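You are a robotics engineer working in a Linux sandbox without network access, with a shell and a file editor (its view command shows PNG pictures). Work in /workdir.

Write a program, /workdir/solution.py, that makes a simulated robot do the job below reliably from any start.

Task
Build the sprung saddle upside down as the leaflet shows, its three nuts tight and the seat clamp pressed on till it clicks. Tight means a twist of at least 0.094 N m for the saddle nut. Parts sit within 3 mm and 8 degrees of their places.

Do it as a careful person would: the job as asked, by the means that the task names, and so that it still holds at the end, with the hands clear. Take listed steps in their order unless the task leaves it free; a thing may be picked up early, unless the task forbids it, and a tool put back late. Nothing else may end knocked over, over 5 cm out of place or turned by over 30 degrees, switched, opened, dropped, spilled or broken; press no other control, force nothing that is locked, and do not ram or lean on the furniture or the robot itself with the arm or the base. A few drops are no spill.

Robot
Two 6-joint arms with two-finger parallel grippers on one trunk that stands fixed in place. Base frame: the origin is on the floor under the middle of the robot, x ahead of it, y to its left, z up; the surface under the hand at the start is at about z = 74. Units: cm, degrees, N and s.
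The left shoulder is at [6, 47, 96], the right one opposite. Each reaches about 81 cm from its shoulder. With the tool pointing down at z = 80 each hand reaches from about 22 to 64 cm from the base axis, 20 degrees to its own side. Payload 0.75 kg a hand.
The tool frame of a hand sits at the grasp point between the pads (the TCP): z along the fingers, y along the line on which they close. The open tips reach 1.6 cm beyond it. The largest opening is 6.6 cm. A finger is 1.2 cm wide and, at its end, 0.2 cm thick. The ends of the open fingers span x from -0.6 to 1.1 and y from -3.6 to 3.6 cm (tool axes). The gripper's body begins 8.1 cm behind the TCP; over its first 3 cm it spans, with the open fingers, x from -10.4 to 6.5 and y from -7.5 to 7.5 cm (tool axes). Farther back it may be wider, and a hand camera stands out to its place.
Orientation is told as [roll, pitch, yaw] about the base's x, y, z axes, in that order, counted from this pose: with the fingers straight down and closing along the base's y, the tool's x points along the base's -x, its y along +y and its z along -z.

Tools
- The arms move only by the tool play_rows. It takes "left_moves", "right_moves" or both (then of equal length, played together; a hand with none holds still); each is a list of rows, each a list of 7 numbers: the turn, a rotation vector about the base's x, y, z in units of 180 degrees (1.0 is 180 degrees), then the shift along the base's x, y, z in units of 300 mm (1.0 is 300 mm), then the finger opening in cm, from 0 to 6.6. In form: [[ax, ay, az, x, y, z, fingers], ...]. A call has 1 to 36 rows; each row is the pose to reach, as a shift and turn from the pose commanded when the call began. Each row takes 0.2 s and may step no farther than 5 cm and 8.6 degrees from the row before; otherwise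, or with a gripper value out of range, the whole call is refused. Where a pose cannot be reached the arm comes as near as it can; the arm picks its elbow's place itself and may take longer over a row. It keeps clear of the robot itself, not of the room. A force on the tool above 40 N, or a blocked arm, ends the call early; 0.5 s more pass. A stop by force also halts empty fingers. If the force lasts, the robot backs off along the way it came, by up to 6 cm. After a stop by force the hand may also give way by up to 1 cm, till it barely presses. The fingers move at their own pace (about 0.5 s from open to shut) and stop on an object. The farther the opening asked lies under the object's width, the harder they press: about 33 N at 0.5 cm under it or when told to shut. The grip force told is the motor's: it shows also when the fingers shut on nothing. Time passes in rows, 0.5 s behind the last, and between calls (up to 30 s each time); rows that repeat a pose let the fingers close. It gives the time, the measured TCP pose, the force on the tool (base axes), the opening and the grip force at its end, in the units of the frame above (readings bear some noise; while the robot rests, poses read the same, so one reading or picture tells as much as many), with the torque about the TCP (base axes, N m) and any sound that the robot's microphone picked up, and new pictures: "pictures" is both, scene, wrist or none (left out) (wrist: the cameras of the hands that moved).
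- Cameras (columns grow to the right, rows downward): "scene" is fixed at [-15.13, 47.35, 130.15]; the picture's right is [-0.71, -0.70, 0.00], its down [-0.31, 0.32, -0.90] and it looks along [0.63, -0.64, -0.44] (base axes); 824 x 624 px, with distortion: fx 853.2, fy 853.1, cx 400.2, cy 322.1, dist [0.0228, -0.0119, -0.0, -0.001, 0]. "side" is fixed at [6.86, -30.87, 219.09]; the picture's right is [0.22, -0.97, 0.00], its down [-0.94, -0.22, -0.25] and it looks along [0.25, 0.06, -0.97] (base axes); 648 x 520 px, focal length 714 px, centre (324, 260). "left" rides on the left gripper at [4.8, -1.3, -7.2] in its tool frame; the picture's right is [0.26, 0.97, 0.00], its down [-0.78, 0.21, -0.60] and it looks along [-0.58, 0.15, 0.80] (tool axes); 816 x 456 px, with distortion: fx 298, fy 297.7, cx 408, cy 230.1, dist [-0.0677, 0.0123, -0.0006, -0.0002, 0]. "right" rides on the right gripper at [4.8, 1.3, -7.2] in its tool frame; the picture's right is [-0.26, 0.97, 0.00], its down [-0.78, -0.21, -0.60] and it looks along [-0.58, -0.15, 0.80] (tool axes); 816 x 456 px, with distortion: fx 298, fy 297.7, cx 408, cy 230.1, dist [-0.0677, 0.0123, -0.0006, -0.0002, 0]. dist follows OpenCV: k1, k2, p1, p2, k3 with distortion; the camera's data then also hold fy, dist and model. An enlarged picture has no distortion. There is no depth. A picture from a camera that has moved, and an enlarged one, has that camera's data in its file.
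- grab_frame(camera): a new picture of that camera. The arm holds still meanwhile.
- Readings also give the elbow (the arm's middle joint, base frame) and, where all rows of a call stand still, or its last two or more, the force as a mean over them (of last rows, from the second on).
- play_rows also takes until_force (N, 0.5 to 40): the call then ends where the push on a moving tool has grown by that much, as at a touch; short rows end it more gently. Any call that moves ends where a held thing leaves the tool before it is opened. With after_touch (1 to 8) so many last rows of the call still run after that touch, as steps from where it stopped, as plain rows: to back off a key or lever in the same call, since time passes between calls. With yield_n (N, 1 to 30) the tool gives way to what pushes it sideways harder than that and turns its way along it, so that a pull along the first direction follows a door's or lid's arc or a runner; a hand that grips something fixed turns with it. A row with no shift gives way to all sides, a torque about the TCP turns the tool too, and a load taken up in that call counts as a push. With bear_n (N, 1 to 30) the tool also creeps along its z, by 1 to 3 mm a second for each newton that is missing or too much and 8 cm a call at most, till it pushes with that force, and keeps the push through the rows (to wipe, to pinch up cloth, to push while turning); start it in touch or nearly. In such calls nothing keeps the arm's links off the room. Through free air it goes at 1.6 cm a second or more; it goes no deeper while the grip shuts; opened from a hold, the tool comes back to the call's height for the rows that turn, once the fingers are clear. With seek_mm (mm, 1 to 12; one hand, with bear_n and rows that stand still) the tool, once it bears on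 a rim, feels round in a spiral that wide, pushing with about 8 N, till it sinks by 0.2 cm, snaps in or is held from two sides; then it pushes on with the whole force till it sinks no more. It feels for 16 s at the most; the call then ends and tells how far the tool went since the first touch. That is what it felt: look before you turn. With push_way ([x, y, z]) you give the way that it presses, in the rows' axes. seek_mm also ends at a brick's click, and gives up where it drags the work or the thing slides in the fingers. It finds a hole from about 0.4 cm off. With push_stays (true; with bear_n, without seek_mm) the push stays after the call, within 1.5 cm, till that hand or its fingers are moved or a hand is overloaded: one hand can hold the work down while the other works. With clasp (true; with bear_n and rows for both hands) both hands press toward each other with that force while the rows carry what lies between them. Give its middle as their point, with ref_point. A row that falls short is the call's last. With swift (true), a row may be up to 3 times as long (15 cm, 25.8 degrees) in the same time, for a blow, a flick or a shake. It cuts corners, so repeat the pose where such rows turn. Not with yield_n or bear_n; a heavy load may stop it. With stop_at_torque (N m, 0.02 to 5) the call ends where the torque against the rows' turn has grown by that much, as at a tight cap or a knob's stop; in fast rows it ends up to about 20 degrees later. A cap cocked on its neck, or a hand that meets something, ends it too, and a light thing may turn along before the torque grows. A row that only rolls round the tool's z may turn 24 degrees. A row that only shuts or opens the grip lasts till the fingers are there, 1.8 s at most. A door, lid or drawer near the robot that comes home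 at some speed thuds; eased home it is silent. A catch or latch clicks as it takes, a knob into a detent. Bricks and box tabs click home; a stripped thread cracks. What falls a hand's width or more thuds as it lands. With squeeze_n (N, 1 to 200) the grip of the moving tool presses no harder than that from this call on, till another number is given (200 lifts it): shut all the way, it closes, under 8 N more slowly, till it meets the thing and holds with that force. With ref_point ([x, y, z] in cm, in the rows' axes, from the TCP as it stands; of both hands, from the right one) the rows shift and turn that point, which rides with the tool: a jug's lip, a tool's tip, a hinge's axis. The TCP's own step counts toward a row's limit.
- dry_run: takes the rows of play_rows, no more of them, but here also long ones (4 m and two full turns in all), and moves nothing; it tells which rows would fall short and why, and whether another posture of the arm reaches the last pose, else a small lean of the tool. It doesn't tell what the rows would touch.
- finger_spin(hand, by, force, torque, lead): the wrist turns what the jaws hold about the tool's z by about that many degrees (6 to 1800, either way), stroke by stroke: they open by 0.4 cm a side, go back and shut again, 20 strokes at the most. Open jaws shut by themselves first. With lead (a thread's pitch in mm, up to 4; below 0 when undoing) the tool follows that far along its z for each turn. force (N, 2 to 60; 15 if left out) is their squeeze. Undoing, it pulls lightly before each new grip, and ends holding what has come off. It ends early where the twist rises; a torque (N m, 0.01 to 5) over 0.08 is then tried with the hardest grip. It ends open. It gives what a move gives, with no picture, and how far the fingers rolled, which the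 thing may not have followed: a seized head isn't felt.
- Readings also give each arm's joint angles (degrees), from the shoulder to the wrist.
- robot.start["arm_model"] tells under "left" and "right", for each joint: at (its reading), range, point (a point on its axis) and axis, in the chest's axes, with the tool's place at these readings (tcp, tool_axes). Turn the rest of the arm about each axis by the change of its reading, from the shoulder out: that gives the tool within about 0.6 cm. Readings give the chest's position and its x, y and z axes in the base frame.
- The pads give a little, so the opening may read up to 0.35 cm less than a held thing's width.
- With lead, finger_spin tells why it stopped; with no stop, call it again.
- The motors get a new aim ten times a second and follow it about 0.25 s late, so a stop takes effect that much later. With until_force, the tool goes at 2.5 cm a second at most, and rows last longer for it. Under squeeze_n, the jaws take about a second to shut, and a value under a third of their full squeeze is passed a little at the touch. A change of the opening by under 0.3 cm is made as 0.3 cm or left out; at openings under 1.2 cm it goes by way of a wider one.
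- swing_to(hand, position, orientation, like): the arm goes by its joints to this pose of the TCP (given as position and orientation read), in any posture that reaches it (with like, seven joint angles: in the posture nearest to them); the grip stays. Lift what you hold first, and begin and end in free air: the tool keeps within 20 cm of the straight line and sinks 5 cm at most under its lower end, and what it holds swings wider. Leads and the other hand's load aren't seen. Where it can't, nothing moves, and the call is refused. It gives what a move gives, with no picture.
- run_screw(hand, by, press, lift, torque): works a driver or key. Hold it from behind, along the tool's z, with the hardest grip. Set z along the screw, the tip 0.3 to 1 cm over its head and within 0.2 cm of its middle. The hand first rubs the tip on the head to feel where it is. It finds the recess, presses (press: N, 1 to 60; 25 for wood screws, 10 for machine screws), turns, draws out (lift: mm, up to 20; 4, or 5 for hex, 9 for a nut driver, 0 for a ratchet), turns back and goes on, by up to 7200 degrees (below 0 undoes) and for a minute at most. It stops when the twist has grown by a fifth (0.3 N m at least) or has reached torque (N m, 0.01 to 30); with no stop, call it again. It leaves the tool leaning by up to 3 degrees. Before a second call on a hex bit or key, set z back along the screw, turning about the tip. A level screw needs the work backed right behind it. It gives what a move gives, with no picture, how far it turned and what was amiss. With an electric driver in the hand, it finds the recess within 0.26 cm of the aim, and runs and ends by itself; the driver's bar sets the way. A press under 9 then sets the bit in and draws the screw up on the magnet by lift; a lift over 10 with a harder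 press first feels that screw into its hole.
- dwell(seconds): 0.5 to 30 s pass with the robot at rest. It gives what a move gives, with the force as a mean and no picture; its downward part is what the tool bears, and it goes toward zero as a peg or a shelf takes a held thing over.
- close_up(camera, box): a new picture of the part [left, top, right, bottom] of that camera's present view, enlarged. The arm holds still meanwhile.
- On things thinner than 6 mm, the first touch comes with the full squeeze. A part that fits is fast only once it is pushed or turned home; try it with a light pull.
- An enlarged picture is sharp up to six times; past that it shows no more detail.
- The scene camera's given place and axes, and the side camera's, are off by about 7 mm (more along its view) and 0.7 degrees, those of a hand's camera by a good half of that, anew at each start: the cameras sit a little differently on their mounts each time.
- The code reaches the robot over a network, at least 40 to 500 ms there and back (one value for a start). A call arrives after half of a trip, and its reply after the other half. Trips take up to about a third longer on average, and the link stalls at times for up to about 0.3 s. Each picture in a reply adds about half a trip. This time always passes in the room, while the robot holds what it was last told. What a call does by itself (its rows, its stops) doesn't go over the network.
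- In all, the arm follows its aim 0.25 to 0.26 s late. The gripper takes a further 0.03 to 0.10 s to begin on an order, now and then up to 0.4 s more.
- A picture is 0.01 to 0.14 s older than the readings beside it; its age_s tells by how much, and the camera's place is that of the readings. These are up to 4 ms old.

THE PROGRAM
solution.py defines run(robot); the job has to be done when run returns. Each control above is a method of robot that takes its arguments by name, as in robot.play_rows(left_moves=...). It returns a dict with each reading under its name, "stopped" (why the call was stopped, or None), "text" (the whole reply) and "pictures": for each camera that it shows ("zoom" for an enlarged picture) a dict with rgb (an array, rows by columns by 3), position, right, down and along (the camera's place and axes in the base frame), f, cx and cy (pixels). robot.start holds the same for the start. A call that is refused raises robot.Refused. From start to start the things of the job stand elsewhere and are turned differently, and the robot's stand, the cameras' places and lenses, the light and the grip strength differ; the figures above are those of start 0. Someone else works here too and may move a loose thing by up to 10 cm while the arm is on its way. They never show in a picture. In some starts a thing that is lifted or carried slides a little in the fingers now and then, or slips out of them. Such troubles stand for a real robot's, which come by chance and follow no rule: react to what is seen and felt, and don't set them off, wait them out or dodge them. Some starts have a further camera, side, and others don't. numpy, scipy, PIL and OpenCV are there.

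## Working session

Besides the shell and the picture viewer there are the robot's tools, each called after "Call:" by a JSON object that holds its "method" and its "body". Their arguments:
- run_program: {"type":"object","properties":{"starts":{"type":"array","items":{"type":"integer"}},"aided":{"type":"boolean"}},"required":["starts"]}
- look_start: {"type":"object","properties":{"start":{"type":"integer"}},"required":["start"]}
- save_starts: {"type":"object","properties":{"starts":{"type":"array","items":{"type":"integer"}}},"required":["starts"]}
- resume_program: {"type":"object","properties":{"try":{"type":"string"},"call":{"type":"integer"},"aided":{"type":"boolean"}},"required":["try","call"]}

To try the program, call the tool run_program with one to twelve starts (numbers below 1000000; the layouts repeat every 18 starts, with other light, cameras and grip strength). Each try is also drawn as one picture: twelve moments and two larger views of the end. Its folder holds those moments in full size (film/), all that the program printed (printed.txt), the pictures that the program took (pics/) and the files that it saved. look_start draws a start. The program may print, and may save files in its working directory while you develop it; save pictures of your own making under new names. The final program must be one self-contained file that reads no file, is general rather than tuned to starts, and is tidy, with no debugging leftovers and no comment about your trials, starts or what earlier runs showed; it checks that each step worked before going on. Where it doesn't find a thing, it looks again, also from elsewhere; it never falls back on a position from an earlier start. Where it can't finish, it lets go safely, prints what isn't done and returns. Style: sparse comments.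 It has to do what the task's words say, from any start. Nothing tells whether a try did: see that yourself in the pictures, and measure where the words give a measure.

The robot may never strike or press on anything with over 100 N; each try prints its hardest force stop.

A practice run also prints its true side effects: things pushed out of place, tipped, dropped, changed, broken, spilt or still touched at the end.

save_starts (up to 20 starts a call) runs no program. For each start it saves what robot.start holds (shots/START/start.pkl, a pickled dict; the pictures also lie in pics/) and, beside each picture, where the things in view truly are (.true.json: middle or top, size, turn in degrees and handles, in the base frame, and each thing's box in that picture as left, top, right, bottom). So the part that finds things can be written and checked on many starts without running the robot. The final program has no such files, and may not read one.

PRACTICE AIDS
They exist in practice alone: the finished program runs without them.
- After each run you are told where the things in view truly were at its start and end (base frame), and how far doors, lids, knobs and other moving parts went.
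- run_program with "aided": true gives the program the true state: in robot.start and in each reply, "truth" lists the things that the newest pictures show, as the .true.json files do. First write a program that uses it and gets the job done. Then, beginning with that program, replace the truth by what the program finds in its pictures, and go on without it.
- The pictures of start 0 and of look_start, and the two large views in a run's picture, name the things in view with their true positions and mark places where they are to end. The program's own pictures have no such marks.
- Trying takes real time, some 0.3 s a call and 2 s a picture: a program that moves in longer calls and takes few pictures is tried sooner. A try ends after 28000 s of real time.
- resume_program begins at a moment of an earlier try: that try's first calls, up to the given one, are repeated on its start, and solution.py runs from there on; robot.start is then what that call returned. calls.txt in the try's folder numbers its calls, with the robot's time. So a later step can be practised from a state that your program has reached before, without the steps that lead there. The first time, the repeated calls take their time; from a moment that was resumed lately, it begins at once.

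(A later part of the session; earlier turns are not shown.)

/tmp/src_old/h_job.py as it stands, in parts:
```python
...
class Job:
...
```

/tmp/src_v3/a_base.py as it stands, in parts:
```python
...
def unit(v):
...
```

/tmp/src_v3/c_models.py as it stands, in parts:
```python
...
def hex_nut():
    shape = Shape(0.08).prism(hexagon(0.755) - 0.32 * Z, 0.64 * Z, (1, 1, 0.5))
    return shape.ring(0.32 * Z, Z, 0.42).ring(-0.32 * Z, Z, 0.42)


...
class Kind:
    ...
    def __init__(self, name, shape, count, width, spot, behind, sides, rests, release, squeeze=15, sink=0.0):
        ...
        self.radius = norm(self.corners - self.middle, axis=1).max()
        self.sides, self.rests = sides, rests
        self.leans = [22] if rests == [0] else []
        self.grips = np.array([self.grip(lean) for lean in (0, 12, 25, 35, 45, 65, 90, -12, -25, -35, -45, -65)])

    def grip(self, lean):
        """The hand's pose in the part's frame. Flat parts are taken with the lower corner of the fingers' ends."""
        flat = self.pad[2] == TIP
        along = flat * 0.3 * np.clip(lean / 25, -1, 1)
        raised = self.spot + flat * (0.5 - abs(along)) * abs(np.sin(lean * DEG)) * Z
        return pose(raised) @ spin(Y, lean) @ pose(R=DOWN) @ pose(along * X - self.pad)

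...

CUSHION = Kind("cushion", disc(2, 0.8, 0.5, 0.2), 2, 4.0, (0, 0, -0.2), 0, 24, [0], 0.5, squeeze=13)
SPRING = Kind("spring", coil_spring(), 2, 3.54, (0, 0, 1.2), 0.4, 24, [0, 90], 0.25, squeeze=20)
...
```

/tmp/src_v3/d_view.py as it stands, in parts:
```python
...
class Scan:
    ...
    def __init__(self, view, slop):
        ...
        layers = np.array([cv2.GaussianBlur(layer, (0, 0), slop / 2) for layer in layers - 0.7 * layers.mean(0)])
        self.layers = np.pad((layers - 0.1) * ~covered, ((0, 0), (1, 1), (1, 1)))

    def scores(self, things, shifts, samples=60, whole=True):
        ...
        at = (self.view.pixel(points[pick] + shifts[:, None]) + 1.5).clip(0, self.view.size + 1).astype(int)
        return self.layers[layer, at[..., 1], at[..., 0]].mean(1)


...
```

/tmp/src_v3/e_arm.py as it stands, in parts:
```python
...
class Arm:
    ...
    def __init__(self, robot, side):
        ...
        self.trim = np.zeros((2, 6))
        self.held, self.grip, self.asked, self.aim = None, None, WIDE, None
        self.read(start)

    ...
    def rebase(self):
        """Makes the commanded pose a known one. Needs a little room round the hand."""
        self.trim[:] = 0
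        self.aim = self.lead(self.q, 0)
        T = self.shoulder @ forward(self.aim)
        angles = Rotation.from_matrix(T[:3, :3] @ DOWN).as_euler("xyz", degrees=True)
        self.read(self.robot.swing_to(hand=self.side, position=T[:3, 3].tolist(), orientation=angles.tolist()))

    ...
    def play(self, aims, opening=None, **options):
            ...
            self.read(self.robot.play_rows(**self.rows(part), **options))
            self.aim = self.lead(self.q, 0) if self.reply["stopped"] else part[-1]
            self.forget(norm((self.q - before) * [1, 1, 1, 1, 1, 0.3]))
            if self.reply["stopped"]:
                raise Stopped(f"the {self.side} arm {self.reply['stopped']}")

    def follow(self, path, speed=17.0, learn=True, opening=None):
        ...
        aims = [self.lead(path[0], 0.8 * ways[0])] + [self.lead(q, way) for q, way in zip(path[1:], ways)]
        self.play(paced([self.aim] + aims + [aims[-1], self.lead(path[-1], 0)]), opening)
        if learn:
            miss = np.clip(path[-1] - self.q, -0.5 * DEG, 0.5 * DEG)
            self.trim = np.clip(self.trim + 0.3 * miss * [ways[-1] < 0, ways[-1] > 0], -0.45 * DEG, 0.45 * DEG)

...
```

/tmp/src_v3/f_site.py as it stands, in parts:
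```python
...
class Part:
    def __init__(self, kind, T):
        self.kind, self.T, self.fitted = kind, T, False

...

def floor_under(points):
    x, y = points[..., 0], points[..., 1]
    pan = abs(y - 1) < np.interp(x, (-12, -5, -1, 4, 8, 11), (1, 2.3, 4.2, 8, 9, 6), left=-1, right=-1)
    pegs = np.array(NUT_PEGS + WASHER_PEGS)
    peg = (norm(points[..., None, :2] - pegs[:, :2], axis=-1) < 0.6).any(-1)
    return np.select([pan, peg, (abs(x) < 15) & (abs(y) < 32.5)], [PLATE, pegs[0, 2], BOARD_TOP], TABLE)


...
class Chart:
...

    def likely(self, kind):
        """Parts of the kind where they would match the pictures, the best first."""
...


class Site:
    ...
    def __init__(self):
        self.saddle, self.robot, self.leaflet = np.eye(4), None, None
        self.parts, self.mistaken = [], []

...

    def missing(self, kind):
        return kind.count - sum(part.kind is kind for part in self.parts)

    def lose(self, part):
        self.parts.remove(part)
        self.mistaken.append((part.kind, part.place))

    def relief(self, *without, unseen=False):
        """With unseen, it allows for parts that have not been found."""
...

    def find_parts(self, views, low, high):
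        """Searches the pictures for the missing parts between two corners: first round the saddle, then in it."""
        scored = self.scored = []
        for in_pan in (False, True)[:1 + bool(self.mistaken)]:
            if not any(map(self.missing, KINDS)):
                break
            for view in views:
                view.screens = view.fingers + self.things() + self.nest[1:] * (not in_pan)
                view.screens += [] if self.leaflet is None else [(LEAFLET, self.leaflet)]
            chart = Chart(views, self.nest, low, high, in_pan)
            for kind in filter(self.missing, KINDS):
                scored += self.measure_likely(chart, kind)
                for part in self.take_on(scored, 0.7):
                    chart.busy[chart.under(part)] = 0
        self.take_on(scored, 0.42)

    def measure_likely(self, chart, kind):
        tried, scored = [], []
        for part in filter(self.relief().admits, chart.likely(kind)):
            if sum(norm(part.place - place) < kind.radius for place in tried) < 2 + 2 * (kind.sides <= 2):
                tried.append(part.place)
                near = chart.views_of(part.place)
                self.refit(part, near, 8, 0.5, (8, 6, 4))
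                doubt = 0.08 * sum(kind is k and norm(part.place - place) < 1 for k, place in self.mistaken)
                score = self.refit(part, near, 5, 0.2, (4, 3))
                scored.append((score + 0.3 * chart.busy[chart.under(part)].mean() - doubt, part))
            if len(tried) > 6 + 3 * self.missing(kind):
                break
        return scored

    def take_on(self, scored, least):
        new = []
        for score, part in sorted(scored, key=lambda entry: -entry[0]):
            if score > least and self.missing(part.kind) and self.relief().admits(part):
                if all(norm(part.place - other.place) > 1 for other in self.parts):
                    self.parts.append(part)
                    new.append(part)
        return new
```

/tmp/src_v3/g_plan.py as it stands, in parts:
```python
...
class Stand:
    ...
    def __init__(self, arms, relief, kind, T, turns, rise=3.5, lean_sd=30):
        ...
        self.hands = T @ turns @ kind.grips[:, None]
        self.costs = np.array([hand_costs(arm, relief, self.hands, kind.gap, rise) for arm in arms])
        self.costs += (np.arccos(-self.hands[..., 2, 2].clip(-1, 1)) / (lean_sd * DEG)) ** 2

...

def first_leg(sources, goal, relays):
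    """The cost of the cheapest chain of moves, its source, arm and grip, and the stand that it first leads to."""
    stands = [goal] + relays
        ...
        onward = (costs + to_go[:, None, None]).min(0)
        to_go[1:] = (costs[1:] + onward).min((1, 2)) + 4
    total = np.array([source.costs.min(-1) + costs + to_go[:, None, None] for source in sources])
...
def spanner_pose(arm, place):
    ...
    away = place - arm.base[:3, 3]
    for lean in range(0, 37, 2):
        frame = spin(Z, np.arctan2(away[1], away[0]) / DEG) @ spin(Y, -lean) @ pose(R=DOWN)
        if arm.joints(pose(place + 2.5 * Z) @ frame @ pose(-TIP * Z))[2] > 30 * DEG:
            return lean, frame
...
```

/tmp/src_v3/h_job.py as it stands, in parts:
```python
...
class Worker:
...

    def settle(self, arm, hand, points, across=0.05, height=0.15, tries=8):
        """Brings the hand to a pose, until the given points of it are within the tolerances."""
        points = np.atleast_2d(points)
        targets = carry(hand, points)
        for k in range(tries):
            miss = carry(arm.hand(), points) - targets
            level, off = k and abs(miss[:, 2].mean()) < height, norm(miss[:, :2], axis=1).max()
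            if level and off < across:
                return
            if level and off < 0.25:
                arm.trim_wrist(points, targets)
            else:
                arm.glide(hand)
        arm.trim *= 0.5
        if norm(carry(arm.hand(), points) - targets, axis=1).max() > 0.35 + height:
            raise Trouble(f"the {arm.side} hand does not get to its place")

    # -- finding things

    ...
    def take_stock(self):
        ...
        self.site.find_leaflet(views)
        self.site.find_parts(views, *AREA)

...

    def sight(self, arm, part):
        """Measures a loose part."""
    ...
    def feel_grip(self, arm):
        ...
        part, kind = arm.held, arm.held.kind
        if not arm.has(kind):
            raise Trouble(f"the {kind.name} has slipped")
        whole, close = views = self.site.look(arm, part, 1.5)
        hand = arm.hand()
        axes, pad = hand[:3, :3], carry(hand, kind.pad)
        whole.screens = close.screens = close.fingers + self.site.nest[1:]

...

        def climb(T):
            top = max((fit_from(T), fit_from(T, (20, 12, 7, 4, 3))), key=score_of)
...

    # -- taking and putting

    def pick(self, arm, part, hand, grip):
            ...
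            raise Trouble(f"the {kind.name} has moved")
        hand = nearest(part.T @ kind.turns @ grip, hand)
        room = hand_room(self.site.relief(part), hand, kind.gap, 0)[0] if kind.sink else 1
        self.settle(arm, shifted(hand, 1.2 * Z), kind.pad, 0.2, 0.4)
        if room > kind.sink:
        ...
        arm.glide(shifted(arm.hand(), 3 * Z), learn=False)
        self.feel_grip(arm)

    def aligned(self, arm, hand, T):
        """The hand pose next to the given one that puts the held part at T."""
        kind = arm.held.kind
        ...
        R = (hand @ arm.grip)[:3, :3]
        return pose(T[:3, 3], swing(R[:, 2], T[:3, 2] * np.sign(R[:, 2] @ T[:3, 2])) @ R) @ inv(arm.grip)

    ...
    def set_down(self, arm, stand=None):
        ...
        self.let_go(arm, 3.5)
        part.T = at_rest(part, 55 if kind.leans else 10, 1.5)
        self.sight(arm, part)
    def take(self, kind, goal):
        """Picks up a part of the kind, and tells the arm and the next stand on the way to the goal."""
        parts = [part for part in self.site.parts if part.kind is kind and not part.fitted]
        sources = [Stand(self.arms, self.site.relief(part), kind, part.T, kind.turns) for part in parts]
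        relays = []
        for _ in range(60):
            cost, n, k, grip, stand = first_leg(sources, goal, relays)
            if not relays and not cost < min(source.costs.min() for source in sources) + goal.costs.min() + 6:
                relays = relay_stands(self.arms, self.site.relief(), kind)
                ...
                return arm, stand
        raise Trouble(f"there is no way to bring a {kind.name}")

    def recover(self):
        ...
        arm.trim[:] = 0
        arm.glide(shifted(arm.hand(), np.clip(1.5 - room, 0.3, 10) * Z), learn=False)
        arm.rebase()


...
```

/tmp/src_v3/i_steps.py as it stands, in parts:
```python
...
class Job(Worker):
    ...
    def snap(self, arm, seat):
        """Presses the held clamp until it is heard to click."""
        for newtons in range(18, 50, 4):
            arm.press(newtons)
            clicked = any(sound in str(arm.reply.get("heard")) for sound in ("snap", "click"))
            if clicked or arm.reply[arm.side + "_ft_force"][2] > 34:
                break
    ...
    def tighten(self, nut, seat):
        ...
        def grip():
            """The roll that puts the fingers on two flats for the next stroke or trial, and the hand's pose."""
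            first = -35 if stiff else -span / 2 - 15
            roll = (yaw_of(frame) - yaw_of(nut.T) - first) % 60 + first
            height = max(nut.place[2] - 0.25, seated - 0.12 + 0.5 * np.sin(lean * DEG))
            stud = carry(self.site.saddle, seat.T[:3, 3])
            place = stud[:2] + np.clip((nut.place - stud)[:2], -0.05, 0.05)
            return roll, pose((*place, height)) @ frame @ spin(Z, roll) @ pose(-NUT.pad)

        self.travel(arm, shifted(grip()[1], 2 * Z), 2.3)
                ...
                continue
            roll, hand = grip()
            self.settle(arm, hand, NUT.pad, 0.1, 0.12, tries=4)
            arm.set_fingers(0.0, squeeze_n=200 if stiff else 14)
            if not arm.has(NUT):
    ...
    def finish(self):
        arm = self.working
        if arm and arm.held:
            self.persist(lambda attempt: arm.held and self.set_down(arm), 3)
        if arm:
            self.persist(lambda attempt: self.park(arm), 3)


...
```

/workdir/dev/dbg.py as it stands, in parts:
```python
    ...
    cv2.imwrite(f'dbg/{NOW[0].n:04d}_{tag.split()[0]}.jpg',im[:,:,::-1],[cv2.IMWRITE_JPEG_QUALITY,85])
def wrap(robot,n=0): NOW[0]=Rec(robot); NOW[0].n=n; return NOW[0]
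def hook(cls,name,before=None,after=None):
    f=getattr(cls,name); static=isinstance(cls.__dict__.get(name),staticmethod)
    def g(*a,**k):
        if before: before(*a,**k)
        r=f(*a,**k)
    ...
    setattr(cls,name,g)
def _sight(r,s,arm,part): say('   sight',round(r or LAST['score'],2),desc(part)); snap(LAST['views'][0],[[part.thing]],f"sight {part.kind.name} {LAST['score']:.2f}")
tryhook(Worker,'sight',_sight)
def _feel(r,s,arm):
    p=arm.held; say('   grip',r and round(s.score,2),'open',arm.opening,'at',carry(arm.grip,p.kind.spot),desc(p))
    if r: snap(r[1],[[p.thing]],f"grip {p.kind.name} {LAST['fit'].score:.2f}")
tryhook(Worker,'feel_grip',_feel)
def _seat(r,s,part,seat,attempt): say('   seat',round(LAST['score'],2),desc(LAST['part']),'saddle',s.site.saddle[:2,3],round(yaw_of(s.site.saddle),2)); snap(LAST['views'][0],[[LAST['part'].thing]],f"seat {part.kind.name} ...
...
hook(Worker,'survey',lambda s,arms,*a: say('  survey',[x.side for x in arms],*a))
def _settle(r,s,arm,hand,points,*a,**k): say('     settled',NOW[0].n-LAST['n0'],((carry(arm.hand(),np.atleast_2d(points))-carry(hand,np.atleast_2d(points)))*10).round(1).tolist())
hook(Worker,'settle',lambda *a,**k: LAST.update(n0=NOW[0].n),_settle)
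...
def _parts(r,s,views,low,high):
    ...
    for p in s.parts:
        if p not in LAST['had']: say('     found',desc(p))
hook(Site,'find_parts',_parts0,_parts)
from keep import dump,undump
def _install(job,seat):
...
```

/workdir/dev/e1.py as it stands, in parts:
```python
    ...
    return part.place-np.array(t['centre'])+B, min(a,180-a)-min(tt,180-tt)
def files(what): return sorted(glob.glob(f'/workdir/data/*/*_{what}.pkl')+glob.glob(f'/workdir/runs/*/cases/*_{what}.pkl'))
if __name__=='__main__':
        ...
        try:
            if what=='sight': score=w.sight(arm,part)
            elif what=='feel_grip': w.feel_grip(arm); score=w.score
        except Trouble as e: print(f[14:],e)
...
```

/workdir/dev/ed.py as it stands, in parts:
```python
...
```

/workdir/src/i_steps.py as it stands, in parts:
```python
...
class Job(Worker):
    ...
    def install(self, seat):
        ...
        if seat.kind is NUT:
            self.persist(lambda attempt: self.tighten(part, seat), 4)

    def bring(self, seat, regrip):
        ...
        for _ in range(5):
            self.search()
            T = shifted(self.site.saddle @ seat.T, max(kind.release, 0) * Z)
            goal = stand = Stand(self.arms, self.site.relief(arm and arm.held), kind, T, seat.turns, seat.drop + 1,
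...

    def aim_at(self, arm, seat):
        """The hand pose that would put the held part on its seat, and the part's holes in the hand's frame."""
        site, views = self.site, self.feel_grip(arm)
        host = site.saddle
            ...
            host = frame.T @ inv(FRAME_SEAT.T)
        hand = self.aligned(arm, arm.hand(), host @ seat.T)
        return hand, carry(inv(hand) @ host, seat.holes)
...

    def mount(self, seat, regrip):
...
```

View /workdir/start0/pics/000_scene.png

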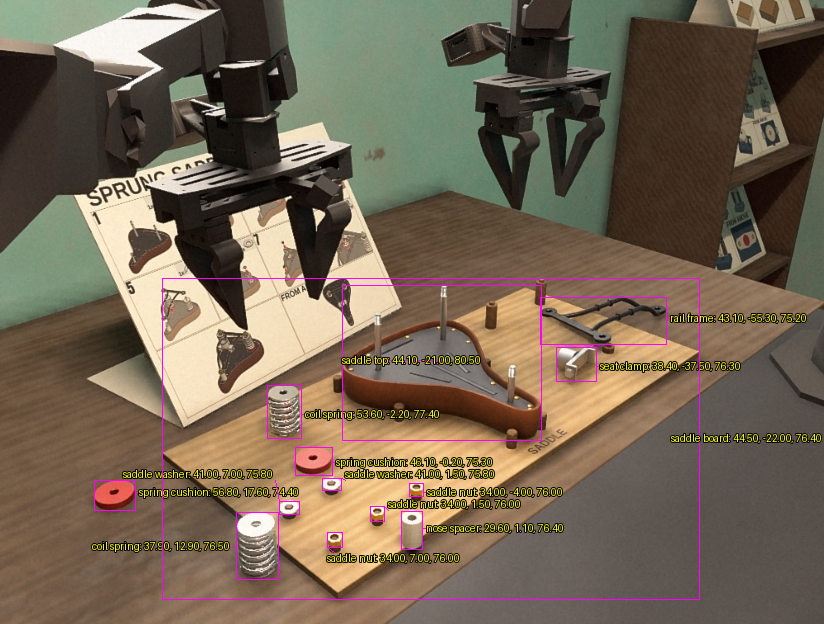

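```bash
cd /workdir/dev; cat > /tmp/p1.py <<'E'
from ed import *
sub('src/c_models.py',
'disc(2, 0.8, 0.5, 0.2)','disc(1.97, 0.8, 0.495, 0.2)',
'hexagon(0.755)','hexagon(0.76)',
'''        self.sides, self.rests = sides, rests
        self.leans = [22] if rests == [0] else []
''','''        self.sides, self.rests, self.flat = sides, rests, behind == 0
        self.leans = [22] * self.flat
''',
'''        flat = self.pad[2] == TIP
        along = flat * 0.3 * np.clip(lean / 25, -1, 1)
        raised = self.spot + flat * (0.5 - abs(along)) * abs(np.sin(lean * DEG)) * Z
''','''        along = self.flat * 0.3 * np.clip(lean / 25, -1, 1)
        raised = self.spot + self.flat * (0.5 - abs(along)) * abs(np.sin(lean * DEG)) * Z
''')
sub('src/d_view.py',
'self.layers = np.pad((layers - 0.1) * ~covered, ((0, 0), (1, 1), (1, 1)))','self.layers = np.pad((layers - 0.1) * ~covered, ((0, 0), (1, 1), (1, 1))).astype(np.float16)',
'at[..., 1], at[..., 0]].mean(1)','at[..., 1], at[..., 0]].mean(1, dtype=np.float32)')
sub('src/e_arm.py',
'''        self.held, self.grip, self.asked, self.aim = None, None, WIDE, None
''','''        self.held, self.grip, self.asked, self.aim, self.aim_known = None, None, WIDE, None, False
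''',
'''        self.trim[:] = 0
        self.aim = self.lead(self.q, 0)
        T = self.shoulder @ forward(self.aim)
''','''        self.aim, self.aim_known = self.lead(self.q, 0), True
        T, like = self.shoulder @ forward(self.aim), self.reply[self.side + "_joint angles"]
''',
'orientation=angles.tolist()))','orientation=angles.tolist(), like=like))',
'''            self.aim = self.lead(self.q, 0) if self.reply["stopped"] else part[-1]
            self.forget(norm((self.q - before) * [1, 1, 1, 1, 1, 0.3]))
            if self.reply["stopped"]:
''','''            self.aim = part[-1]
            self.forget(norm((self.q - before) * [1, 1, 1, 1, 1, 0.3]))
            if self.reply["stopped"]:
                self.aim, self.aim_known = self.lead(self.q, 0), False
''',
'''        self.play(paced([self.aim] + aims + [aims[-1], self.lead(path[-1], 0)]), opening)
        if learn:
            miss = np.clip(path[-1] - self.q, -0.5 * DEG, 0.5 * DEG)
            self.trim = np.clip(self.trim + 0.3 * miss''','''        aims = np.where(ways.any(0), aims + [aims[-1], self.lead(path[-1], 0)], self.aim)
        self.play(paced([self.aim, *aims]), opening)
        if not self.aim_known:
            self.rebase()
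        elif learn:
            miss = np.clip(path[-1] - self.q, -0.5 * DEG, 0.5 * DEG)
            self.trim = np.clip(self.trim + 0.2 * miss''')
between('src/f_site.py','    def find_parts(self',None,'''    def find_parts(self, views, low, high):
        """Searches the pictures between two corners for the missing parts: first round the saddle, then in it.

        It takes on those that show clearly and tells the doubtful ones, the best first.
        """
        scored = []
        for in_pan in (False, True)[:1 + bool(self.mistaken)]:
            if not any(map(self.missing, KINDS)):
                break
            for view in views:
                view.screens = view.fingers + self.things() + self.nest[1:] * (not in_pan)
                view.screens += [] if self.leaflet is None else [(LEAFLET, self.leaflet)]
            chart = Chart(views, self.nest, low, high, in_pan)
            for kind in KINDS:
                while had := self.missing(kind):
                    scored = sorted(scored + self.measure_likely(chart, kind), key=score_of, reverse=True)
                    for score, part in scored:
                        if score > 0.7 and self.accepts(part):
                            self.parts.append(part)
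                            chart.busy[chart.under(part)] = 0
                    if had == self.missing(kind):
                        break
        return [part for _, part in scored]

    def measure_likely(self, chart, kind):
        tried, scored = [], []
        for part in filter(self.relief().admits, chart.likely(kind)):
            if sum(norm(part.place - place) < kind.radius for place in tried) < 2 + 2 * (kind.sides <= 2):
                tried.append(part.place)
                near = chart.views_of(part.place)
                self.refit(part, near, 8, 0.5, (8, 6, 4))
                score = self.refit(part, near, 5, 0.2, (4, 3)) + 0.3 * chart.busy_under(part)
                part.T = at_rest(part, 40 if on_peg(part.place) else 10)
                doubt = sum(kind is k and norm(part.place - place) < 1 for k, place in self.mistaken)
                doubt += floor_under(part.place) == PLATE
                scored += [(score - 0.08 * doubt, part)] * bool(score > 0.4)
            if len(tried) > 6 + 3 * self.missing(kind):
                break
        return scored

    def accepts(self, part):
        alone = all(norm(part.place - other.place) > 1 for other in self.parts)
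        return self.missing(part.kind) and alone and self.relief().admits(part)
''')
sub('src/f_site.py',
'''def floor_under(points):''','''def on_peg(points):
    return (norm(points[..., None, :2] - np.array(NUT_PEGS + WASHER_PEGS)[:, :2], axis=-1) < 0.6).any(-1)


def floor_under(points):''',
'''    pegs = np.array(NUT_PEGS + WASHER_PEGS)
    peg = (norm(points[..., None, :2] - pegs[:, :2], axis=-1) < 0.6).any(-1)
    return np.select([pan, peg, (abs(x) < 15) & (abs(y) < 32.5)], [PLATE, pegs[0, 2], BOARD_TOP], TABLE)
''','''    return np.select([pan, on_peg(points), (abs(x) < 15) & (abs(y) < 32.5)], [PLATE, NUT_PEGS[0][2], BOARD_TOP], TABLE)
''',
'''    def likely(self, kind):''','''    def busy_under(self, part):
        under = self.under(part)
        return self.busy[under].sum() / max(under.sum(), 1)

    def likely(self, kind):''',
'''        self.parts, self.mistaken = [], []''','''        self.parts, self.mistaken, self.last_lost = [], [], None''',
'''        self.mistaken.append((part.kind, part.place))
''','''        self.mistaken.append((part.kind, part.place))
        self.last_lost = part.place
''',
'[:1 + bool(self.mistaken)]','[:1 + (self.last_lost is not None)]',
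'''    def missing(self, kind):''','''    def loose(self, kind):
        return [part for part in self.parts if part.kind is kind and not part.fitted]

    def missing(self, kind):''')
sub('src/g_plan.py',
'hand_costs(arm, relief, self.hands, kind.gap, rise) for','hand_costs(arm, relief, self.hands, kind.gap, rise, 0.1 * kind.flat) for',
'def first_leg(sources, goal, relays):\n    """The cost of the cheapest chain of moves, its source, arm and grip, and the stand that it first leads to."""',
'def first_leg(sources, goal, relays, toll):\n    """The cost of the cheapest chain of moves, its source, arm and grip, and the stand that it first leads to."""',
'.min((1, 2)) + 4','.min((1, 2)) + toll',
'''    for lean in range(0, 37, 2):''','''    for lean in (0, 4, 9, 14, 19, 24, 30, 36):''',
'''pose(place + 2.5 * Z) @ frame @ pose(-TIP * Z))[2] > 30 * DEG:''','''pose(place) @ frame @ pose(-TIP * Z))[2] > 40 * DEG:''')
between('src/h_job.py','    def settle(self','    # -- finding things','''    def settle(self, arm, hand, points, across=0.05, height=0.15, tries=8):
        """Brings the hand to a pose, and tells whether the given points of it came within the tolerances."""
        points = np.atleast_2d(points)
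        targets = carry(hand, points)
        for k in range(tries + 1):
            miss = carry(arm.hand(), points) - targets
            level, off = k and abs(miss[:, 2].mean()) < height, norm(miss[:, :2], axis=1).max()
            if level and off < across or k == tries:
                break
            if level and off < 0.25:
                arm.trim_wrist(points, targets)
            else:
                arm.glide(hand)
        if off > 0.35 + across or abs(miss[:, 2].mean()) > 0.45 + height:
            raise Trouble(f"the {arm.side} hand does not get to its place")
        return level and off < 1.5 * across

''')
between('src/h_job.py','        self.site.find_parts(views, *AREA)','    def lose(self','''        self.find_parts(views, *AREA)

    def arms_for(self, place):
        return sorted(self.arms, key=lambda arm: norm(arm.base[:3, 3] - place) - 8 * (arm is self.working))

    def find_parts(self, views, low, high):
        """Searches the pictures, and has a closer look at each doubtful find."""
        site, wrong = self.site, []
        for part in site.find_parts(views, low, high):
            if site.accepts(part) and wrong.count(part.kind) < 4:
                arm = self.arms_for(part.place)[0]
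                self.look_round(arm, part.place[None], 95, 1, register=False)
                site.parts.append(part)
                if self.measure(arm, part) < 0.4:
                    site.parts.remove(part)
                    site.mistaken.append((part.kind, part.place))
                    wrong.append(part.kind)

    def search(self):
        """Looks for what is missing: round where it was last seen, then everywhere from several heights."""
        site = self.site
        rounds = [(self.arms[::-1] if self.working is self.right else self.arms, *AREA, z, 5) for z in (100, 106)]
        if site.last_lost is not None:
            low, high = (np.clip(site.last_lost[:2] + reach, *AREA) for reach in (-13, 13))
            rounds.insert(0, (self.arms_for(site.last_lost)[:1], low, high, 99, 4))
        for arms, low, high, height, count in rounds:
            if site.leaflet is None or any(map(site.missing, KINDS)):
                views = self.survey(arms, low, high, height, count)
                if site.leaflet is None:
                    site.find_leaflet(views)
                self.find_parts(views, low, high)

''')
between('src/h_job.py','    def sight(self','        whole, close = views','''    def measure(self, arm, part):
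        """Fits a loose part to new pictures, and tells how well it matches."""
        whole, close = self.site.look(arm, part, 2.5)
        believed = part.T

        def fit_from(T):
            part.T = T
            self.site.refit(part, [whole], (3, 3, 10), (0.6, 0.6, 0.15))
            rest = at_rest(part)
            level, part.T = rest is not part.T, rest
            tilt = 0.3 if level else 2
            return self.site.refit(part, [close], (tilt, tilt, 5), (0.2, 0.2, 0.1), (10, 6, 4, 3)) + 0.04 * level, part.T

        def turned(T, yaws):
            return [nudged(T, np.r_[yaw * DEG * Z, 0 * Z], carry(T, part.kind.middle)) for yaw in yaws]

        rest = at_rest(part, 35, 0.6)
        tries = [fit_from(T) for T in [believed] + turned(rest, (0, 20, 40) if part.kind is NUT else [0])]
        if max(map(score_of, tries)) < 0.54:
            steps, postures = np.arange(-1.5, 1.6, 0.1), turned(believed, range(-24, 25, 6)) + [rest]
            found = best_places([Scan(close, 6)], part.kind.shape, postures, grid(steps, steps, [0]), 80)
            tries += [fit_from(T) for _, T in found[:3]]
        score, T = max(tries, key=score_of)
        part.T = T if score > 0.32 else believed
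        return score

    def sight(self, arm, part):
        if self.measure(arm, part) <= 0.32:
            self.lose(part, "is not where it was")

    def feel_grip(self, arm, least=0.2):
        """Measures how the held part sits between the fingers."""
        part, kind = arm.held, arm.held.kind
        if not arm.has(kind):
            raise Trouble(f"the {kind.name} has slipped")
''')
between('src/h_job.py','        def climb(T):','    # -- taking and putting','''        def pitched(T, degrees):
            return nudged(T, np.r_[axes[:, 1] * degrees * DEG, 0 * Z], pad)

        def climb(T):
            top = max((fit_from(T), fit_from(T, (20, 12, 7, 4, 3))), key=score_of)
            steps = 0.1 * np.array([axes[:, 0], axes[:, 2], 2 * unit(pad - close.eye)])
            for _ in range(4):
                others = [shifted(top[1], step) for step in (*steps, *-steps)] + [pitched(top[1], a) for a in (8, -8)]
                new = max(map(fit_from, others), key=score_of)
                if new[0] < top[0] + 0.015:
                    break
                top = new
            return top

        tries = [climb(part.T)]
        if tries[0][0] < 0.6:
            postures = [pitched(part.T, degrees) for degrees in range(-54, 55, 6)]
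            slides = grid(np.arange(-1.2, 1.3, 0.08), [0], np.arange(-0.8, 1.3, 0.08)) @ axes.T
            tries += [climb(T) for _, T in best_places([Scan(close, 5)], kind.shape, postures, slides, 80)[:3]]
        score, T = max(tries, key=lambda entry: entry[0] + 0.03 * (entry is tries[0]))
        if score < least:
            raise Trouble(f"it cannot be seen how the {kind.name} sits in the fingers")
        if score > 0.2:
            part.T, arm.grip = T, inv(hand) @ T
        return score, views

''')
sub('src/h_job.py',
'''        hand = nearest(part.T @ kind.turns @ grip, hand)
''','''        hand = nearest(part.T @ kind.turns @ grip, hand)
        part.T = hand @ inv(grip)
''',
'''        if not arm.has(kind):
            raise Trouble(f"the fingers missed the {kind.name}")
        arm.held''','''        if not arm.has(kind):
            part.misses += 1
            if part.misses % 3 == 0:
                self.site.lose(part)
            raise Trouble(f"the fingers missed the {kind.name}")
        arm.held''',
'''    def aligned(self, arm, hand, T):
        """The hand pose next to the given one that puts the held part at T."""''','''    def aligned(self, arm, hand, T, level=True):
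        """The hand pose next to the given one that puts the held part at T, or unless level only at its place."""''',
'''        return pose(T[:3, 3], swing(R[:, 2], T[:3, 2] * np.sign(R[:, 2] @ T[:3, 2])) @ R) @ inv(arm.grip)''',
'''        if level:
            R = swing(R[:, 2], T[:3, 2] * np.sign(R[:, 2] @ T[:3, 2])) @ R
        return pose(T[:3, 3], R) @ inv(arm.grip)''',
'''        self.feel_grip(arm)
        hand = self.aligned(arm, hand, T)
''','''        self.feel_grip(arm, -np.inf)
        hand = self.aligned(arm, hand, T)
''',
'at_rest(part, 55 if kind.leans else 10, 1.5)','at_rest(part, 55 if kind.flat else 10, 1.5)',
'''        parts = [part for part in self.site.parts if part.kind is kind and not part.fitted]
        sources = [Stand(self.arms, self.site.relief(part), kind, part.T, kind.turns) for part in parts]
        relays = []
''','''        parts = self.site.loose(kind)
        if not parts:
            raise Trouble(f"a {kind.name} is nowhere to be seen")
        sources = [Stand(self.arms, self.site.relief(part), kind, at_rest(part), kind.turns) for part in parts]
        relays, toll = [], 8 if kind is WASHER else 4
''',
'''            cost, n, k, grip, stand = first_leg(sources, goal, relays)
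            if not relays''','''            cost, n, k, grip, stand = first_leg(sources, goal, relays, toll)
            if not relays''',
'''                cost, n, k, grip, stand = first_leg(sources, goal, relays)
''','''                cost, n, k, grip, stand = first_leg(sources, goal, relays, toll)
''',
'''        raise Trouble(f"there is no way to bring a {kind.name}")''','''        self.lose(parts[0], "cannot be brought from where it is")''',
'''        arm.glide(shifted(arm.hand(), np.clip(1.5 - room, 0.3, 10) * Z), learn=False)
        arm.rebase()
''','''        arm.aim_known = False
        arm.glide(shifted(arm.hand(), np.clip(1.5 - room, 0.3, 10) * Z), learn=False)
''')
sub('src/f_site.py','self.kind, self.T, self.fitted = kind, T, False','self.kind, self.T, self.fitted, self.misses = kind, T, False, 0')
sub('src/i_steps.py',
'self.tighten(part, seat), 4)','self.tighten(part, seat), 8)',
'''            self.search()
            T = shifted''','''            if not (arm and arm.held):
                self.search()
            T = shifted''',
'''    def aim_at(self, arm, seat):''','''    def aim_at(self, arm, seat, level=True):''',
'site, views = self.site, self.feel_grip(arm)','site, views = self.site, self.feel_grip(arm)[1]',
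'self.aligned(arm, arm.hand(), host @ seat.T)','self.aligned(arm, arm.hand(), host @ seat.T, level)')
between('src/i_steps.py','    def mount(self','        if over > kind.release','''    def thread(self, arm, seat):
        """Gets the held part's holes over their studs; tells the hand's pose for the seat, and the holes."""
        kind = seat.kind
        for over, across in ((0.8, 0.15), (0.35, 0.06)):
            hand, holes = self.aim_at(arm, seat)
            self.settle(arm, shifted(hand, (seat.drop + over) * Z), holes, across, tries=6)
        for depth, radius in ((0.42, 0.1), (0.6, 0.18), (0.8, 0.1)):
            arm.wriggle(shifted(hand, max(seat.drop - depth, -0.15) * Z), holes.mean(0), radius)
            hand, holes = self.aim_at(arm, seat, level=not kind.flat)
            (aside, over), tilt = miss(arm, hand, holes), norm(arm.held.T[:2, 2])
            if aside > 0.35 or tilt > 0.35:
                break
            if aside < 0.3 and over + 0.5 * tilt < seat.drop - 0.24:
                return hand, holes
        raise Trouble(f"the {kind.name} did not go on")

    def mount(self, seat, regrip):
        """Slips a part over its studs or rails, takes it down and lets it go."""
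        kind, arm = seat.kind, self.bring(seat, regrip)
        hand, holes = self.thread(arm, seat)
        over = miss(arm, hand, holes)[1]
''')
E
python /tmp/p1.py; sed -n 1,110p ../src/i_steps.py | grep -n "" | sed -n 48,100p
```

```text
48:        if seat.kind is CLAMP:
49:            frame = next(part for part in site.parts if part.kind is FRAME)
50:            site.refit(frame, views, (0.2, 0.2, 0.5), (0.1, 0.1, 0.02), (10, 6, 4, 3))
51:            host = frame.T @ inv(FRAME_SEAT.T)
52:        hand = self.aligned(arm, arm.hand(), host @ seat.T)
53:        return hand, carry(inv(hand) @ host, seat.holes)
54:
55:    def lower(self, arm, hand, holes, height):
56:        for push in (0, 0.2):
57:            arm.glide(shifted(hand, (height - push) * Z), 2.5, learn=False)
58:            if miss(arm, hand, holes)[1] < height + 0.25:
59:                break
60:
61:    def mount(self, seat, regrip):
62:        """Slips a part over its studs or rails, takes it down and lets it go."""
63:        kind, arm = seat.kind, self.bring(seat, regrip)
64:        for over, across in ((0.6, 0.15), (0.2, 0.06)):
65:            hand, holes = self.aim_at(arm, seat)
66:            self.settle(arm, shifted(hand, (seat.drop + over) * Z), holes, across, tries=6)
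67:        for depth, radius in ((0.42, 0.1), (0.55, 0.2)):
68:            arm.wriggle(shifted(hand, (seat.drop - depth) * Z), holes.mean(0), radius)
69:            if miss(arm, hand, holes)[1] < seat.drop - 0.3:
70:                break
71:        hand, holes = self.aim_at(arm, seat)
72:        aside, over = miss(arm, hand, holes)
73:        if aside > 0.3 or over > seat.drop - 0.22:
74:            raise Trouble(f"the {kind.name} did not go on")
75:        if over > kind.release + 0.25 and kind is not NUT:
76:            for height in [h for h in (seat.drop - 2.5, seat.drop - 5) if h > kind.release + 0.5] + [kind.release]:
77:                self.lower(arm, hand, holes, height)
78:        part = arm.held
79:        if kind is CLAMP:
80:            self.snap(arm, seat)
81:        part.fitted = True
82:        try:
83:            self.let_go(arm, np.clip(seat.drop + 1, 2, 4))
84:        except Trouble as trouble:
85:            print(trouble)
86:        part.T = pose(carry(self.site.saddle, seat.T[:3, 3]), part.T[:3, :3] if kind is NUT else self.site.saddle[:3, :3])
87:        return part
88:
89:    def check_seat(self, part, seat, attempt):
90:        arm, site = self.working, self.site
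91:        if attempt:
92:            self.look_round(arm, part.place[None], 100, 1, register=False)
93:        views = site.look(arm, part, 3)
94:        seen = Part(part.kind, part.T)
95:        site.parts.remove(part)
96:        score = site.refit(seen, views[1:], (3, 3, 6), (0.1, 0.1, 0.3))
97:        site.parts.append(part)
98:        if score < 0.3 or abs(seen.place[2] - part.place[2]) > 0.25:
99:            raise Trouble(f"the {seat.name} is not seen in its place")
100:Traceback (most recent call last):
  File "/tmp/p1.py", line 1, in <module>
    from ed import *
ModuleNotFoundError: No module named 'ed'
```

```bash
cd /workdir/dev; PYTHONPATH=. python /tmp/p1.py && cat > /tmp/sp.py <<'E'
from lib import *
B={0:(44.5,-22),1:(39.5,-17),2:(44.5,-12),3:(44.5,-7),8:(49.5,-17),9:(44.5,-17),11:(49.5,-12),16:(39.5,-22)}
for k,b in B.items():
    out=[]
    for s in SEATS[8:11]:
        r=[]
        for sign in(1,-1):
            a=Arm.__new__(Arm); a.base=pose((6-b[0],47*sign-b[1],96)); a.flange=np.eye(4); a.offset=a.slack=np.zeros(6)
            p=s.T[:3,3]; lean,fr=spanner_pose(a,p)
            if fr is not None: r.append((lean,'lr'[sign<0],round(a.joints(pose(p)@fr@pose(-TIP*Z))[2]/DEG)))
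        out.append(min(r) if r else None)
    print(k,b,out)
E
PYTHONPATH=. python /tmp/sp.py
```

```text
Traceback (most recent call last):
  File "/tmp/sp.py", line 1, in <module>
    from lib import *
  File "/workdir/dev/lib.py", line 3, in <module>
    for _f in sorted(glob.glob('/workdir/src/*.py')): exec(compile(open(_f).read(),_f,'exec'))
                                                      ~~~~^^^^^^^^^^^^^^^^^^^^^^^^^^^^^^^^^^^^
  File "/workdir/src/a_base.py", line 5, in <module>
    import cv2
ModuleNotFoundError: No module named 'cv2'
```

```bash
cd /workdir/dev; cp /tmp/sp.py sp.py; python sp.py; grep -n "def thread" ../src/i_steps.py
```

```text
0 (44.5, -22) [(0, 'r', 52), (0, 'r', 76), (0, 'r', 108)]
1 (39.5, -17) [(0, 'r', 56), (0, 'r', 82), (0, 'r', 107)]
2 (44.5, -12) [(14, 'r', 46), (0, 'r', 56), (0, 'r', 88)]
3 (44.5, -7) [(24, 'l', 46), (4, 'r', 49), (0, 'r', 75)]
8 (49.5, -17) [(14, 'r', 42), (0, 'r', 46), (0, 'r', 89)]
9 (44.5, -17) [(4, 'r', 43), (0, 'r', 67), (0, 'r', 99)]
11 (49.5, -12) [(24, 'r', 46), (4, 'r', 40), (0, 'r', 77)]
16 (39.5, -22) [(0, 'r', 69), (0, 'r', 90), (0, 'r', 116)]
62:    def thread(self, arm, seat):
```

```bash
cd /workdir/dev; cat > p2.py <<'E'
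from ed import *
sub('src/i_steps.py',
'''        over = miss(arm, hand, holes)[1]
        if over > kind.release + 0.25 and kind is not NUT:''','''        if miss(arm, hand, holes)[1] > kind.release + 0.25 and kind is not NUT:''',
'''        """Presses the held clamp until it is heard to click."""
''','''        """Presses the held clamp until it is heard to click."""
        aside, over = miss(arm, *self.aim_at(arm, seat))
        if aside > 0.25 or over > 0.45:
            raise Trouble("the seat clamp does not straddle the rails")
''',
'''            """The roll that puts the fingers on two flats for the next stroke or trial, and the hand's pose."""
''','''            """The roll that puts the fingers on two flats, the hand's pose, and the leeway in height."""
''',
'''            height = max(nut.place[2] - 0.25, seated - 0.12 + 0.5 * np.sin(lean * DEG))
''','''            low = max(nut.place[2] - 0.5, seated - 0.27 + 0.45 * np.sin(lean * DEG))
            high = max(nut.place[2], low + 0.22)
''',
'''            return roll, pose((*place, height)) @ frame @ spin(Z, roll) @ pose(-NUT.pad)
''','''            return roll, pose((*place, (low + high) / 2)) @ frame @ spin(Z, roll) @ pose(-NUT.pad), (high - low) / 2
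''',
'''            roll, hand = grip()
            self.settle(arm, hand, NUT.pad, 0.1, 0.12, tries=4)
''','''            roll, hand, leeway = grip()
            if not self.settle(arm, hand, NUT.pad, 0.1, leeway, tries=12):
                raise Trouble("the fingers do not get round the nut")
''',
'''        arm = self.working
        if arm and arm.held:
            self.persist(lambda attempt: arm.held and self.set_down(arm), 3)
        if arm:
            self.persist(lambda attempt: self.park(arm), 3)
''','''        """Puts down what is still held, and takes the hand away."""
        arm = self.working
        if arm:
            self.persist(lambda attempt: self.recover(), 3)
            self.persist(lambda attempt: arm.held and self.set_down(arm), 3)
            self.persist(lambda attempt: self.park(arm), 3)
''')
sub('dev/dbg.py',
"""def _sight(r,s,arm,part): say('   sight',round(r or LAST['score'],2),desc(part)); snap(LAST['views'][0],[[part.thing]],f"sight {part.kind.name} {LAST['score']:.2f}")
tryhook(Worker,'sight',_sight)
def _feel(r,s,arm):
    p=arm.held; say('   grip',r and round(s.score,2),'open',arm.opening,'at',carry(arm.grip,p.kind.spot),desc(p))
    if r: snap(r[1],[[p.thing]],f"grip {p.kind.name} {LAST['fit'].score:.2f}")
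""","""def _sight(r,s,arm,part): say('   sight',round(r,2),sys._getframe(2).f_code.co_name,desc(part)); snap(LAST['views'][0],[[part.thing]],f"sight {part.kind.name} {r:.2f}")
hook(Worker,'measure',after=_sight)
def _feel(r,s,arm,*a):
    p=arm.held; say('   grip',r and round(r[0],2),'open',arm.opening,'at',carry(arm.grip,p.kind.spot),desc(p))
    if r: snap(r[1][1],[[p.thing]],f"grip {p.kind.name} {r[0]:.2f}")
""",
"say('     settled',NOW","say('     settled' if r else '     unsettled',NOW",
"def wrap(robot,n=0): NOW[0]=Rec(robot); NOW[0].n=n; return NOW[0]",
"def wrap(robot,n=0):\n    import cases\n    NOW[0]=Rec(robot); NOW[0].n=n\n    if robot.start.get('truth'): cases.install('cases',lambda:(NOW[0].n,NOW[0].truth))\n    return NOW[0]",
"""        if p not in LAST['had']: say('     found',desc(p))
""","""        if p not in LAST['had']: say('     found',desc(p))
    say('     doubtful',len([p for p in r if s.accepts(p)]))
""")
sub('dev/e1.py',"if what=='sight': score=w.sight(arm,part)","if what=='sight': score=w.measure(arm,part)",
"w.feel_grip(arm); score=w.score","score=w.feel_grip(arm)[0]",
"def files(what): return sorted(glob.glob(f'/workdir/data/*/*_{what}.pkl')+glob.glob(f'/workdir/runs/*/cases/*_{what}.pkl'))",
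"def files(what): return sorted(glob.glob(f'/workdir/data/*/*_{what}.pkl')+glob.glob(f'/workdir/runs/*/cases/*_{what.replace(\"sight\",\"measure\")}.pkl'))")
E
python p2.py; (python e1.py sight > /tmp/o1 2>&1; cp /tmp/a.png /tmp/a1.png) & sleep 1; python e1.py feel_grip > /tmp/o2 2>&1; wait; cat /tmp/o1 /tmp/o2 | cut -c1-200
```

```text
021_start0/0171_sight.pkl spring 0.56 [ 0.11  0.22 -0.06] 0.2
021_start4/0802_sight.pkl seat clamp 0.1 [22.98 19.14 -0.22] -0.4
021_start7/0100_sight.pkl cushion 0.04 [8.83 0.48 0.06] 0.2
cushion 25 score [0.04 0.58 0.63] xy [0.05 0.14 8.85] z [-0.02  0.04  0.06  0.11  0.16] tilt [0.12 0.22 0.24] cpu 0.04
spring 18 score [0.46 0.61 0.72] xy [0.09 0.14 0.24] z [-0.11 -0.1  -0.04  0.04  0.09] tilt [0.18 0.33 0.46] cpu 0.06
spacer 9 score [0.61 0.61 0.66] xy [0.05 0.08 0.08] z [-0.04 -0.01  0.04  0.08  0.1 ] tilt [0.09 0.28 0.3 ] cpu 0.04
rail frame 5 score [0.66 0.69 0.75] xy [0.07 0.07 0.08] z [0.05 0.08 0.12 0.14 0.14] tilt [0.41 0.74 0.8 ] cpu 0.09
washer 12 score [0.48 0.53 0.6 ] xy [0.05 0.07 0.08] z [-0.09 -0.06  0.03  0.06  0.1 ] tilt [0.06 0.08 0.11] cpu 0.07
nut 9 score [0.65 0.67 0.73] xy [0.04 0.05 0.06] z [-0.   -0.    0.01  0.03  0.03] tilt [0.03 0.07 0.08] cpu 0.09
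seat clamp 6 score [0.1  0.37 0.65] xy [ 0.07 15.   29.9 ] z [-0.22 -0.14 -0.03 -0.    0.01] tilt [0.19 0.31 0.4 ] cpu 0.11
021_start1/0176_feel_grip.pkl it cannot be seen how the spring sits in the fingers
021_start1/0176_feel_grip.pkl spring 0 [ 0.11 -0.03  0.03] -0.5
021_start1/0180_feel_grip.pkl it cannot be seen how the spring sits in the fingers
021_start1/0180_feel_grip.pkl spring 0 [0.06 0.   0.03] -0.3
021_start1/0184_feel_grip.pkl it cannot be seen how the spring sits in the fingers
021_start1/0184_feel_grip.pkl spring 0 [ 0.1  -0.   -0.03] -0.2
021_start1/0190_feel_grip.pkl it cannot be seen how the spring sits in the fingers
021_start1/0190_feel_grip.pkl spring 0 [ 0.05  0.02 -0.  ] -0.3
021_start1/0194_feel_grip.pkl it cannot be seen how the spring sits in the fingers
021_start1/0194_feel_grip.pkl spring 0 [-0.02  0.05 -0.05] -0.4
021_start1/0198_feel_grip.pkl it cannot be seen how the spring sits in the fingers
021_start1/0198_feel_grip.pkl spring 0 [-0.02 -0.05  0.  ] -0.6
021_start1/0202_feel_grip.pkl it cannot be seen how the spring sits in the fingers
021_start1/0202_feel_grip.pkl spring 0 [-0.03  0.02 -0.08] 0.2
021_start1/0208_feel_grip.pkl it cannot be seen how the spring sits in the fingers
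021_start1/0208_feel_grip.pkl spring 0 [0.01 0.01 0.01] -0.2
021_start1/0212_feel_grip.pkl it cannot be seen how the spring sits in the fingers
021_start1/0212_feel_grip.pkl spring 0 [-0.08 -0.04 -0.04] -0.4
021_start1/0216_feel_grip.pkl it cannot be seen how the spring sits in the fingers
021_start1/0216_feel_grip.pkl spring 0 [-0.07 -0.04 -0.06] 0.2
021_start1/0220_feel_grip.pkl it cannot be seen how the spring sits in the fingers
021_start1/0220_feel_grip.pkl spring 0 [-0.07 -0.   -0.01] -0.1
021_start1/0226_feel_grip.pkl it cannot be seen how the spring sits in the fingers
021_start1/0226_feel_grip.pkl spring 0 [-0.04 -0.03 -0.01] -0.2
021_start1/0230_feel_grip.pkl it cannot be seen how the spring sits in the fingers
021_start1/0230_feel_grip.pkl spring 0 [-0.04 -0.02 -0.06] -0.1
021_start1/0236_feel_grip.pkl it cannot be seen how the spring sits in the fingers
021_start1/0236_feel_grip.pkl spring 0 [-0.06 -0.06 -0.01] -0.1
021_start1/0242_feel_grip.pkl it cannot be seen how the spring sits in the fingers
021_start1/0242_feel_grip.pkl spring 0 [-0.11 -0.04 -0.02] -0.2
021_start3/0096_feel_grip.pkl cushion 0.72 [-0.07  0.07  0.06] 4.7
021_start3/0100_feel_grip.pkl cushion 0.72 [-0.06  0.01  0.01] 5.5
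021_start3/0104_feel_grip.pkl cushion 0.74 [-0.01  0.03  0.03] -5.2
021_start3/0108_feel_grip.pkl cushion 0.71 [-0.01 -0.06  0.08] -4.9
021_start3/0312_feel_grip.pkl spacer 0.45 [-0.05  0.07  0.02] -0.6
021_start4/0279_feel_grip.pkl washer 0.59 [-0.17  0.07  0.23] 0.1
021_start5/0700_feel_grip.pkl nut 0.55 [-0.18  0.05 -0.34] 12.9
021_start5/0704_feel_grip.pkl nut 0.46 [ 0.04  0.12 -0.37] -12.2
021_start5/0708_feel_grip.pkl nut 0.47 [ 0.04  0.12 -0.42] -12.1
021_start5/0725_feel_grip.pkl nut 0.6 [-0.03  0.1   0.04] -5.8
021_start5/0728_feel_grip.pkl nut 0.62 [-0.04  0.06 -0.  ] -4.8
021_start7/0508_feel_grip.pkl washer 0.42 [0.02 0.11 0.03] 0.4
cushion 79 score [0.56 0.6  0.65] xy [0.06 0.11 0.18] z [-0.11 -0.06  0.01  0.06  0.1 ] tilt [0.47 3.25 5.47] cpu 0.11
spring 65 score [0.   0.   0.63] xy [0.07 0.14 0.19] z [-0.12 -0.06 -0.    0.06  0.08] tilt [0.24 0.67 0.84] cpu 0.32
spacer 24 score [0.45 0.5  0.69] xy [0.06 0.14 0.18] z [-0.08 -0.06  0.01  0.1   0.18] tilt [0.72 1.95 2.93] cpu 0.21
rail frame 20 score [0.64 0.68 0.69] xy [0.04 0.08 0.09] z [0.07 0.07 0.1  0.12 0.14] tilt [0.3  0.67 0.77] cpu 0.15
washer 36 score [0.42 0.5  0.62] xy [0.07 0.1  0.18] z [-0.08 -0.01  0.05  0.12  0.23] tilt [0.29 0.63 0.84] cpu 0.27
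nut 40 score [0.46 0.55 0.65] xy [0.07 0.11 0.19] z [-0.42 -0.02  0.02  0.06  0.09] tilt [ 0.39  4.87 12.86] cpu 0.18
seat clamp 7 score [0.57 0.58 0.6 ] xy [0.06 0.1  0.13] z [-0.11 -0.09 -0.08 -0.01  0.03] tilt [0.75 1.06 1.13] cpu 0.39
```

```bash
cd /workdir/dev; python e1.py feel_grip nut 021_start5 | cut -c1-200; cat > /tmp/q.py <<'E'
import sys; sys.path.insert(0,'/workdir/dev')
from e1 import *
for n in(700,704,725):
    f=f'/workdir/data/021_start5/{n:04d}_feel_grip.pkl'; views,arm,site,part,truth,w=case(f)
    print(n,arm.grip.round(2)[:3].tolist(),[t for t in truth if t['name']=='saddle nut' and t['centre'][2]>77][:1])
E
python /tmp/q.py | cut -c1-400
```

```text
021_start5/0700_feel_grip.pkl nut 0.55 [-0.18  0.05 -0.34] 12.9
021_start5/0704_feel_grip.pkl nut 0.46 [ 0.04  0.12 -0.37] -12.2
021_start5/0708_feel_grip.pkl nut 0.47 [ 0.04  0.12 -0.42] -12.1
021_start5/0725_feel_grip.pkl nut 0.6 [-0.03  0.1   0.04] -5.8
021_start5/0728_feel_grip.pkl nut 0.62 [-0.04  0.06 -0.  ] -4.8
nut 16 score [0.46 0.51 0.62] xy [0.08 0.13 0.19] z [-0.42 -0.36  0.01  0.06  0.07] tilt [ 1.4  12.17 12.86] cpu 0.2
700 [[0.9, 0.01, 0.44, 0.08], [0.0, -1.0, 0.01, 0.0], [0.44, -0.01, -0.9, 1.52]] [{'name': 'saddle nut', 'centre': [34.0, 7.1, 79.2], 'size': [1.3, 1.5, 0.6], 'yaw': -90.0, 'tilt': 0, 'foot_top_z': [78.9, 79.5]}]
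704 [[0.89, 0.01, 0.46, -0.1], [0.0, -1.0, 0.02, -0.03], [0.46, -0.01, -0.89, 1.71]] [{'name': 'saddle nut', 'centre': [35.8, -21.4, 85.3], 'size': [1.3, 1.5, 0.6], 'yaw': 149.0, 'tilt': 13, 'foot_top_z': [84.8, 85.8]}]
725 [[0.88, 0.01, 0.47, 0.17], [-0.0, -1.0, 0.02, 0.01], [0.47, -0.02, -0.88, 1.3]] [{'name': 'saddle nut', 'centre': [35.8, -21.5, 84.9], 'size': [1.3, 1.5, 0.6], 'yaw': 149.0, 'tilt': 6, 'foot_top_z': [84.5, 85.3]}]
```

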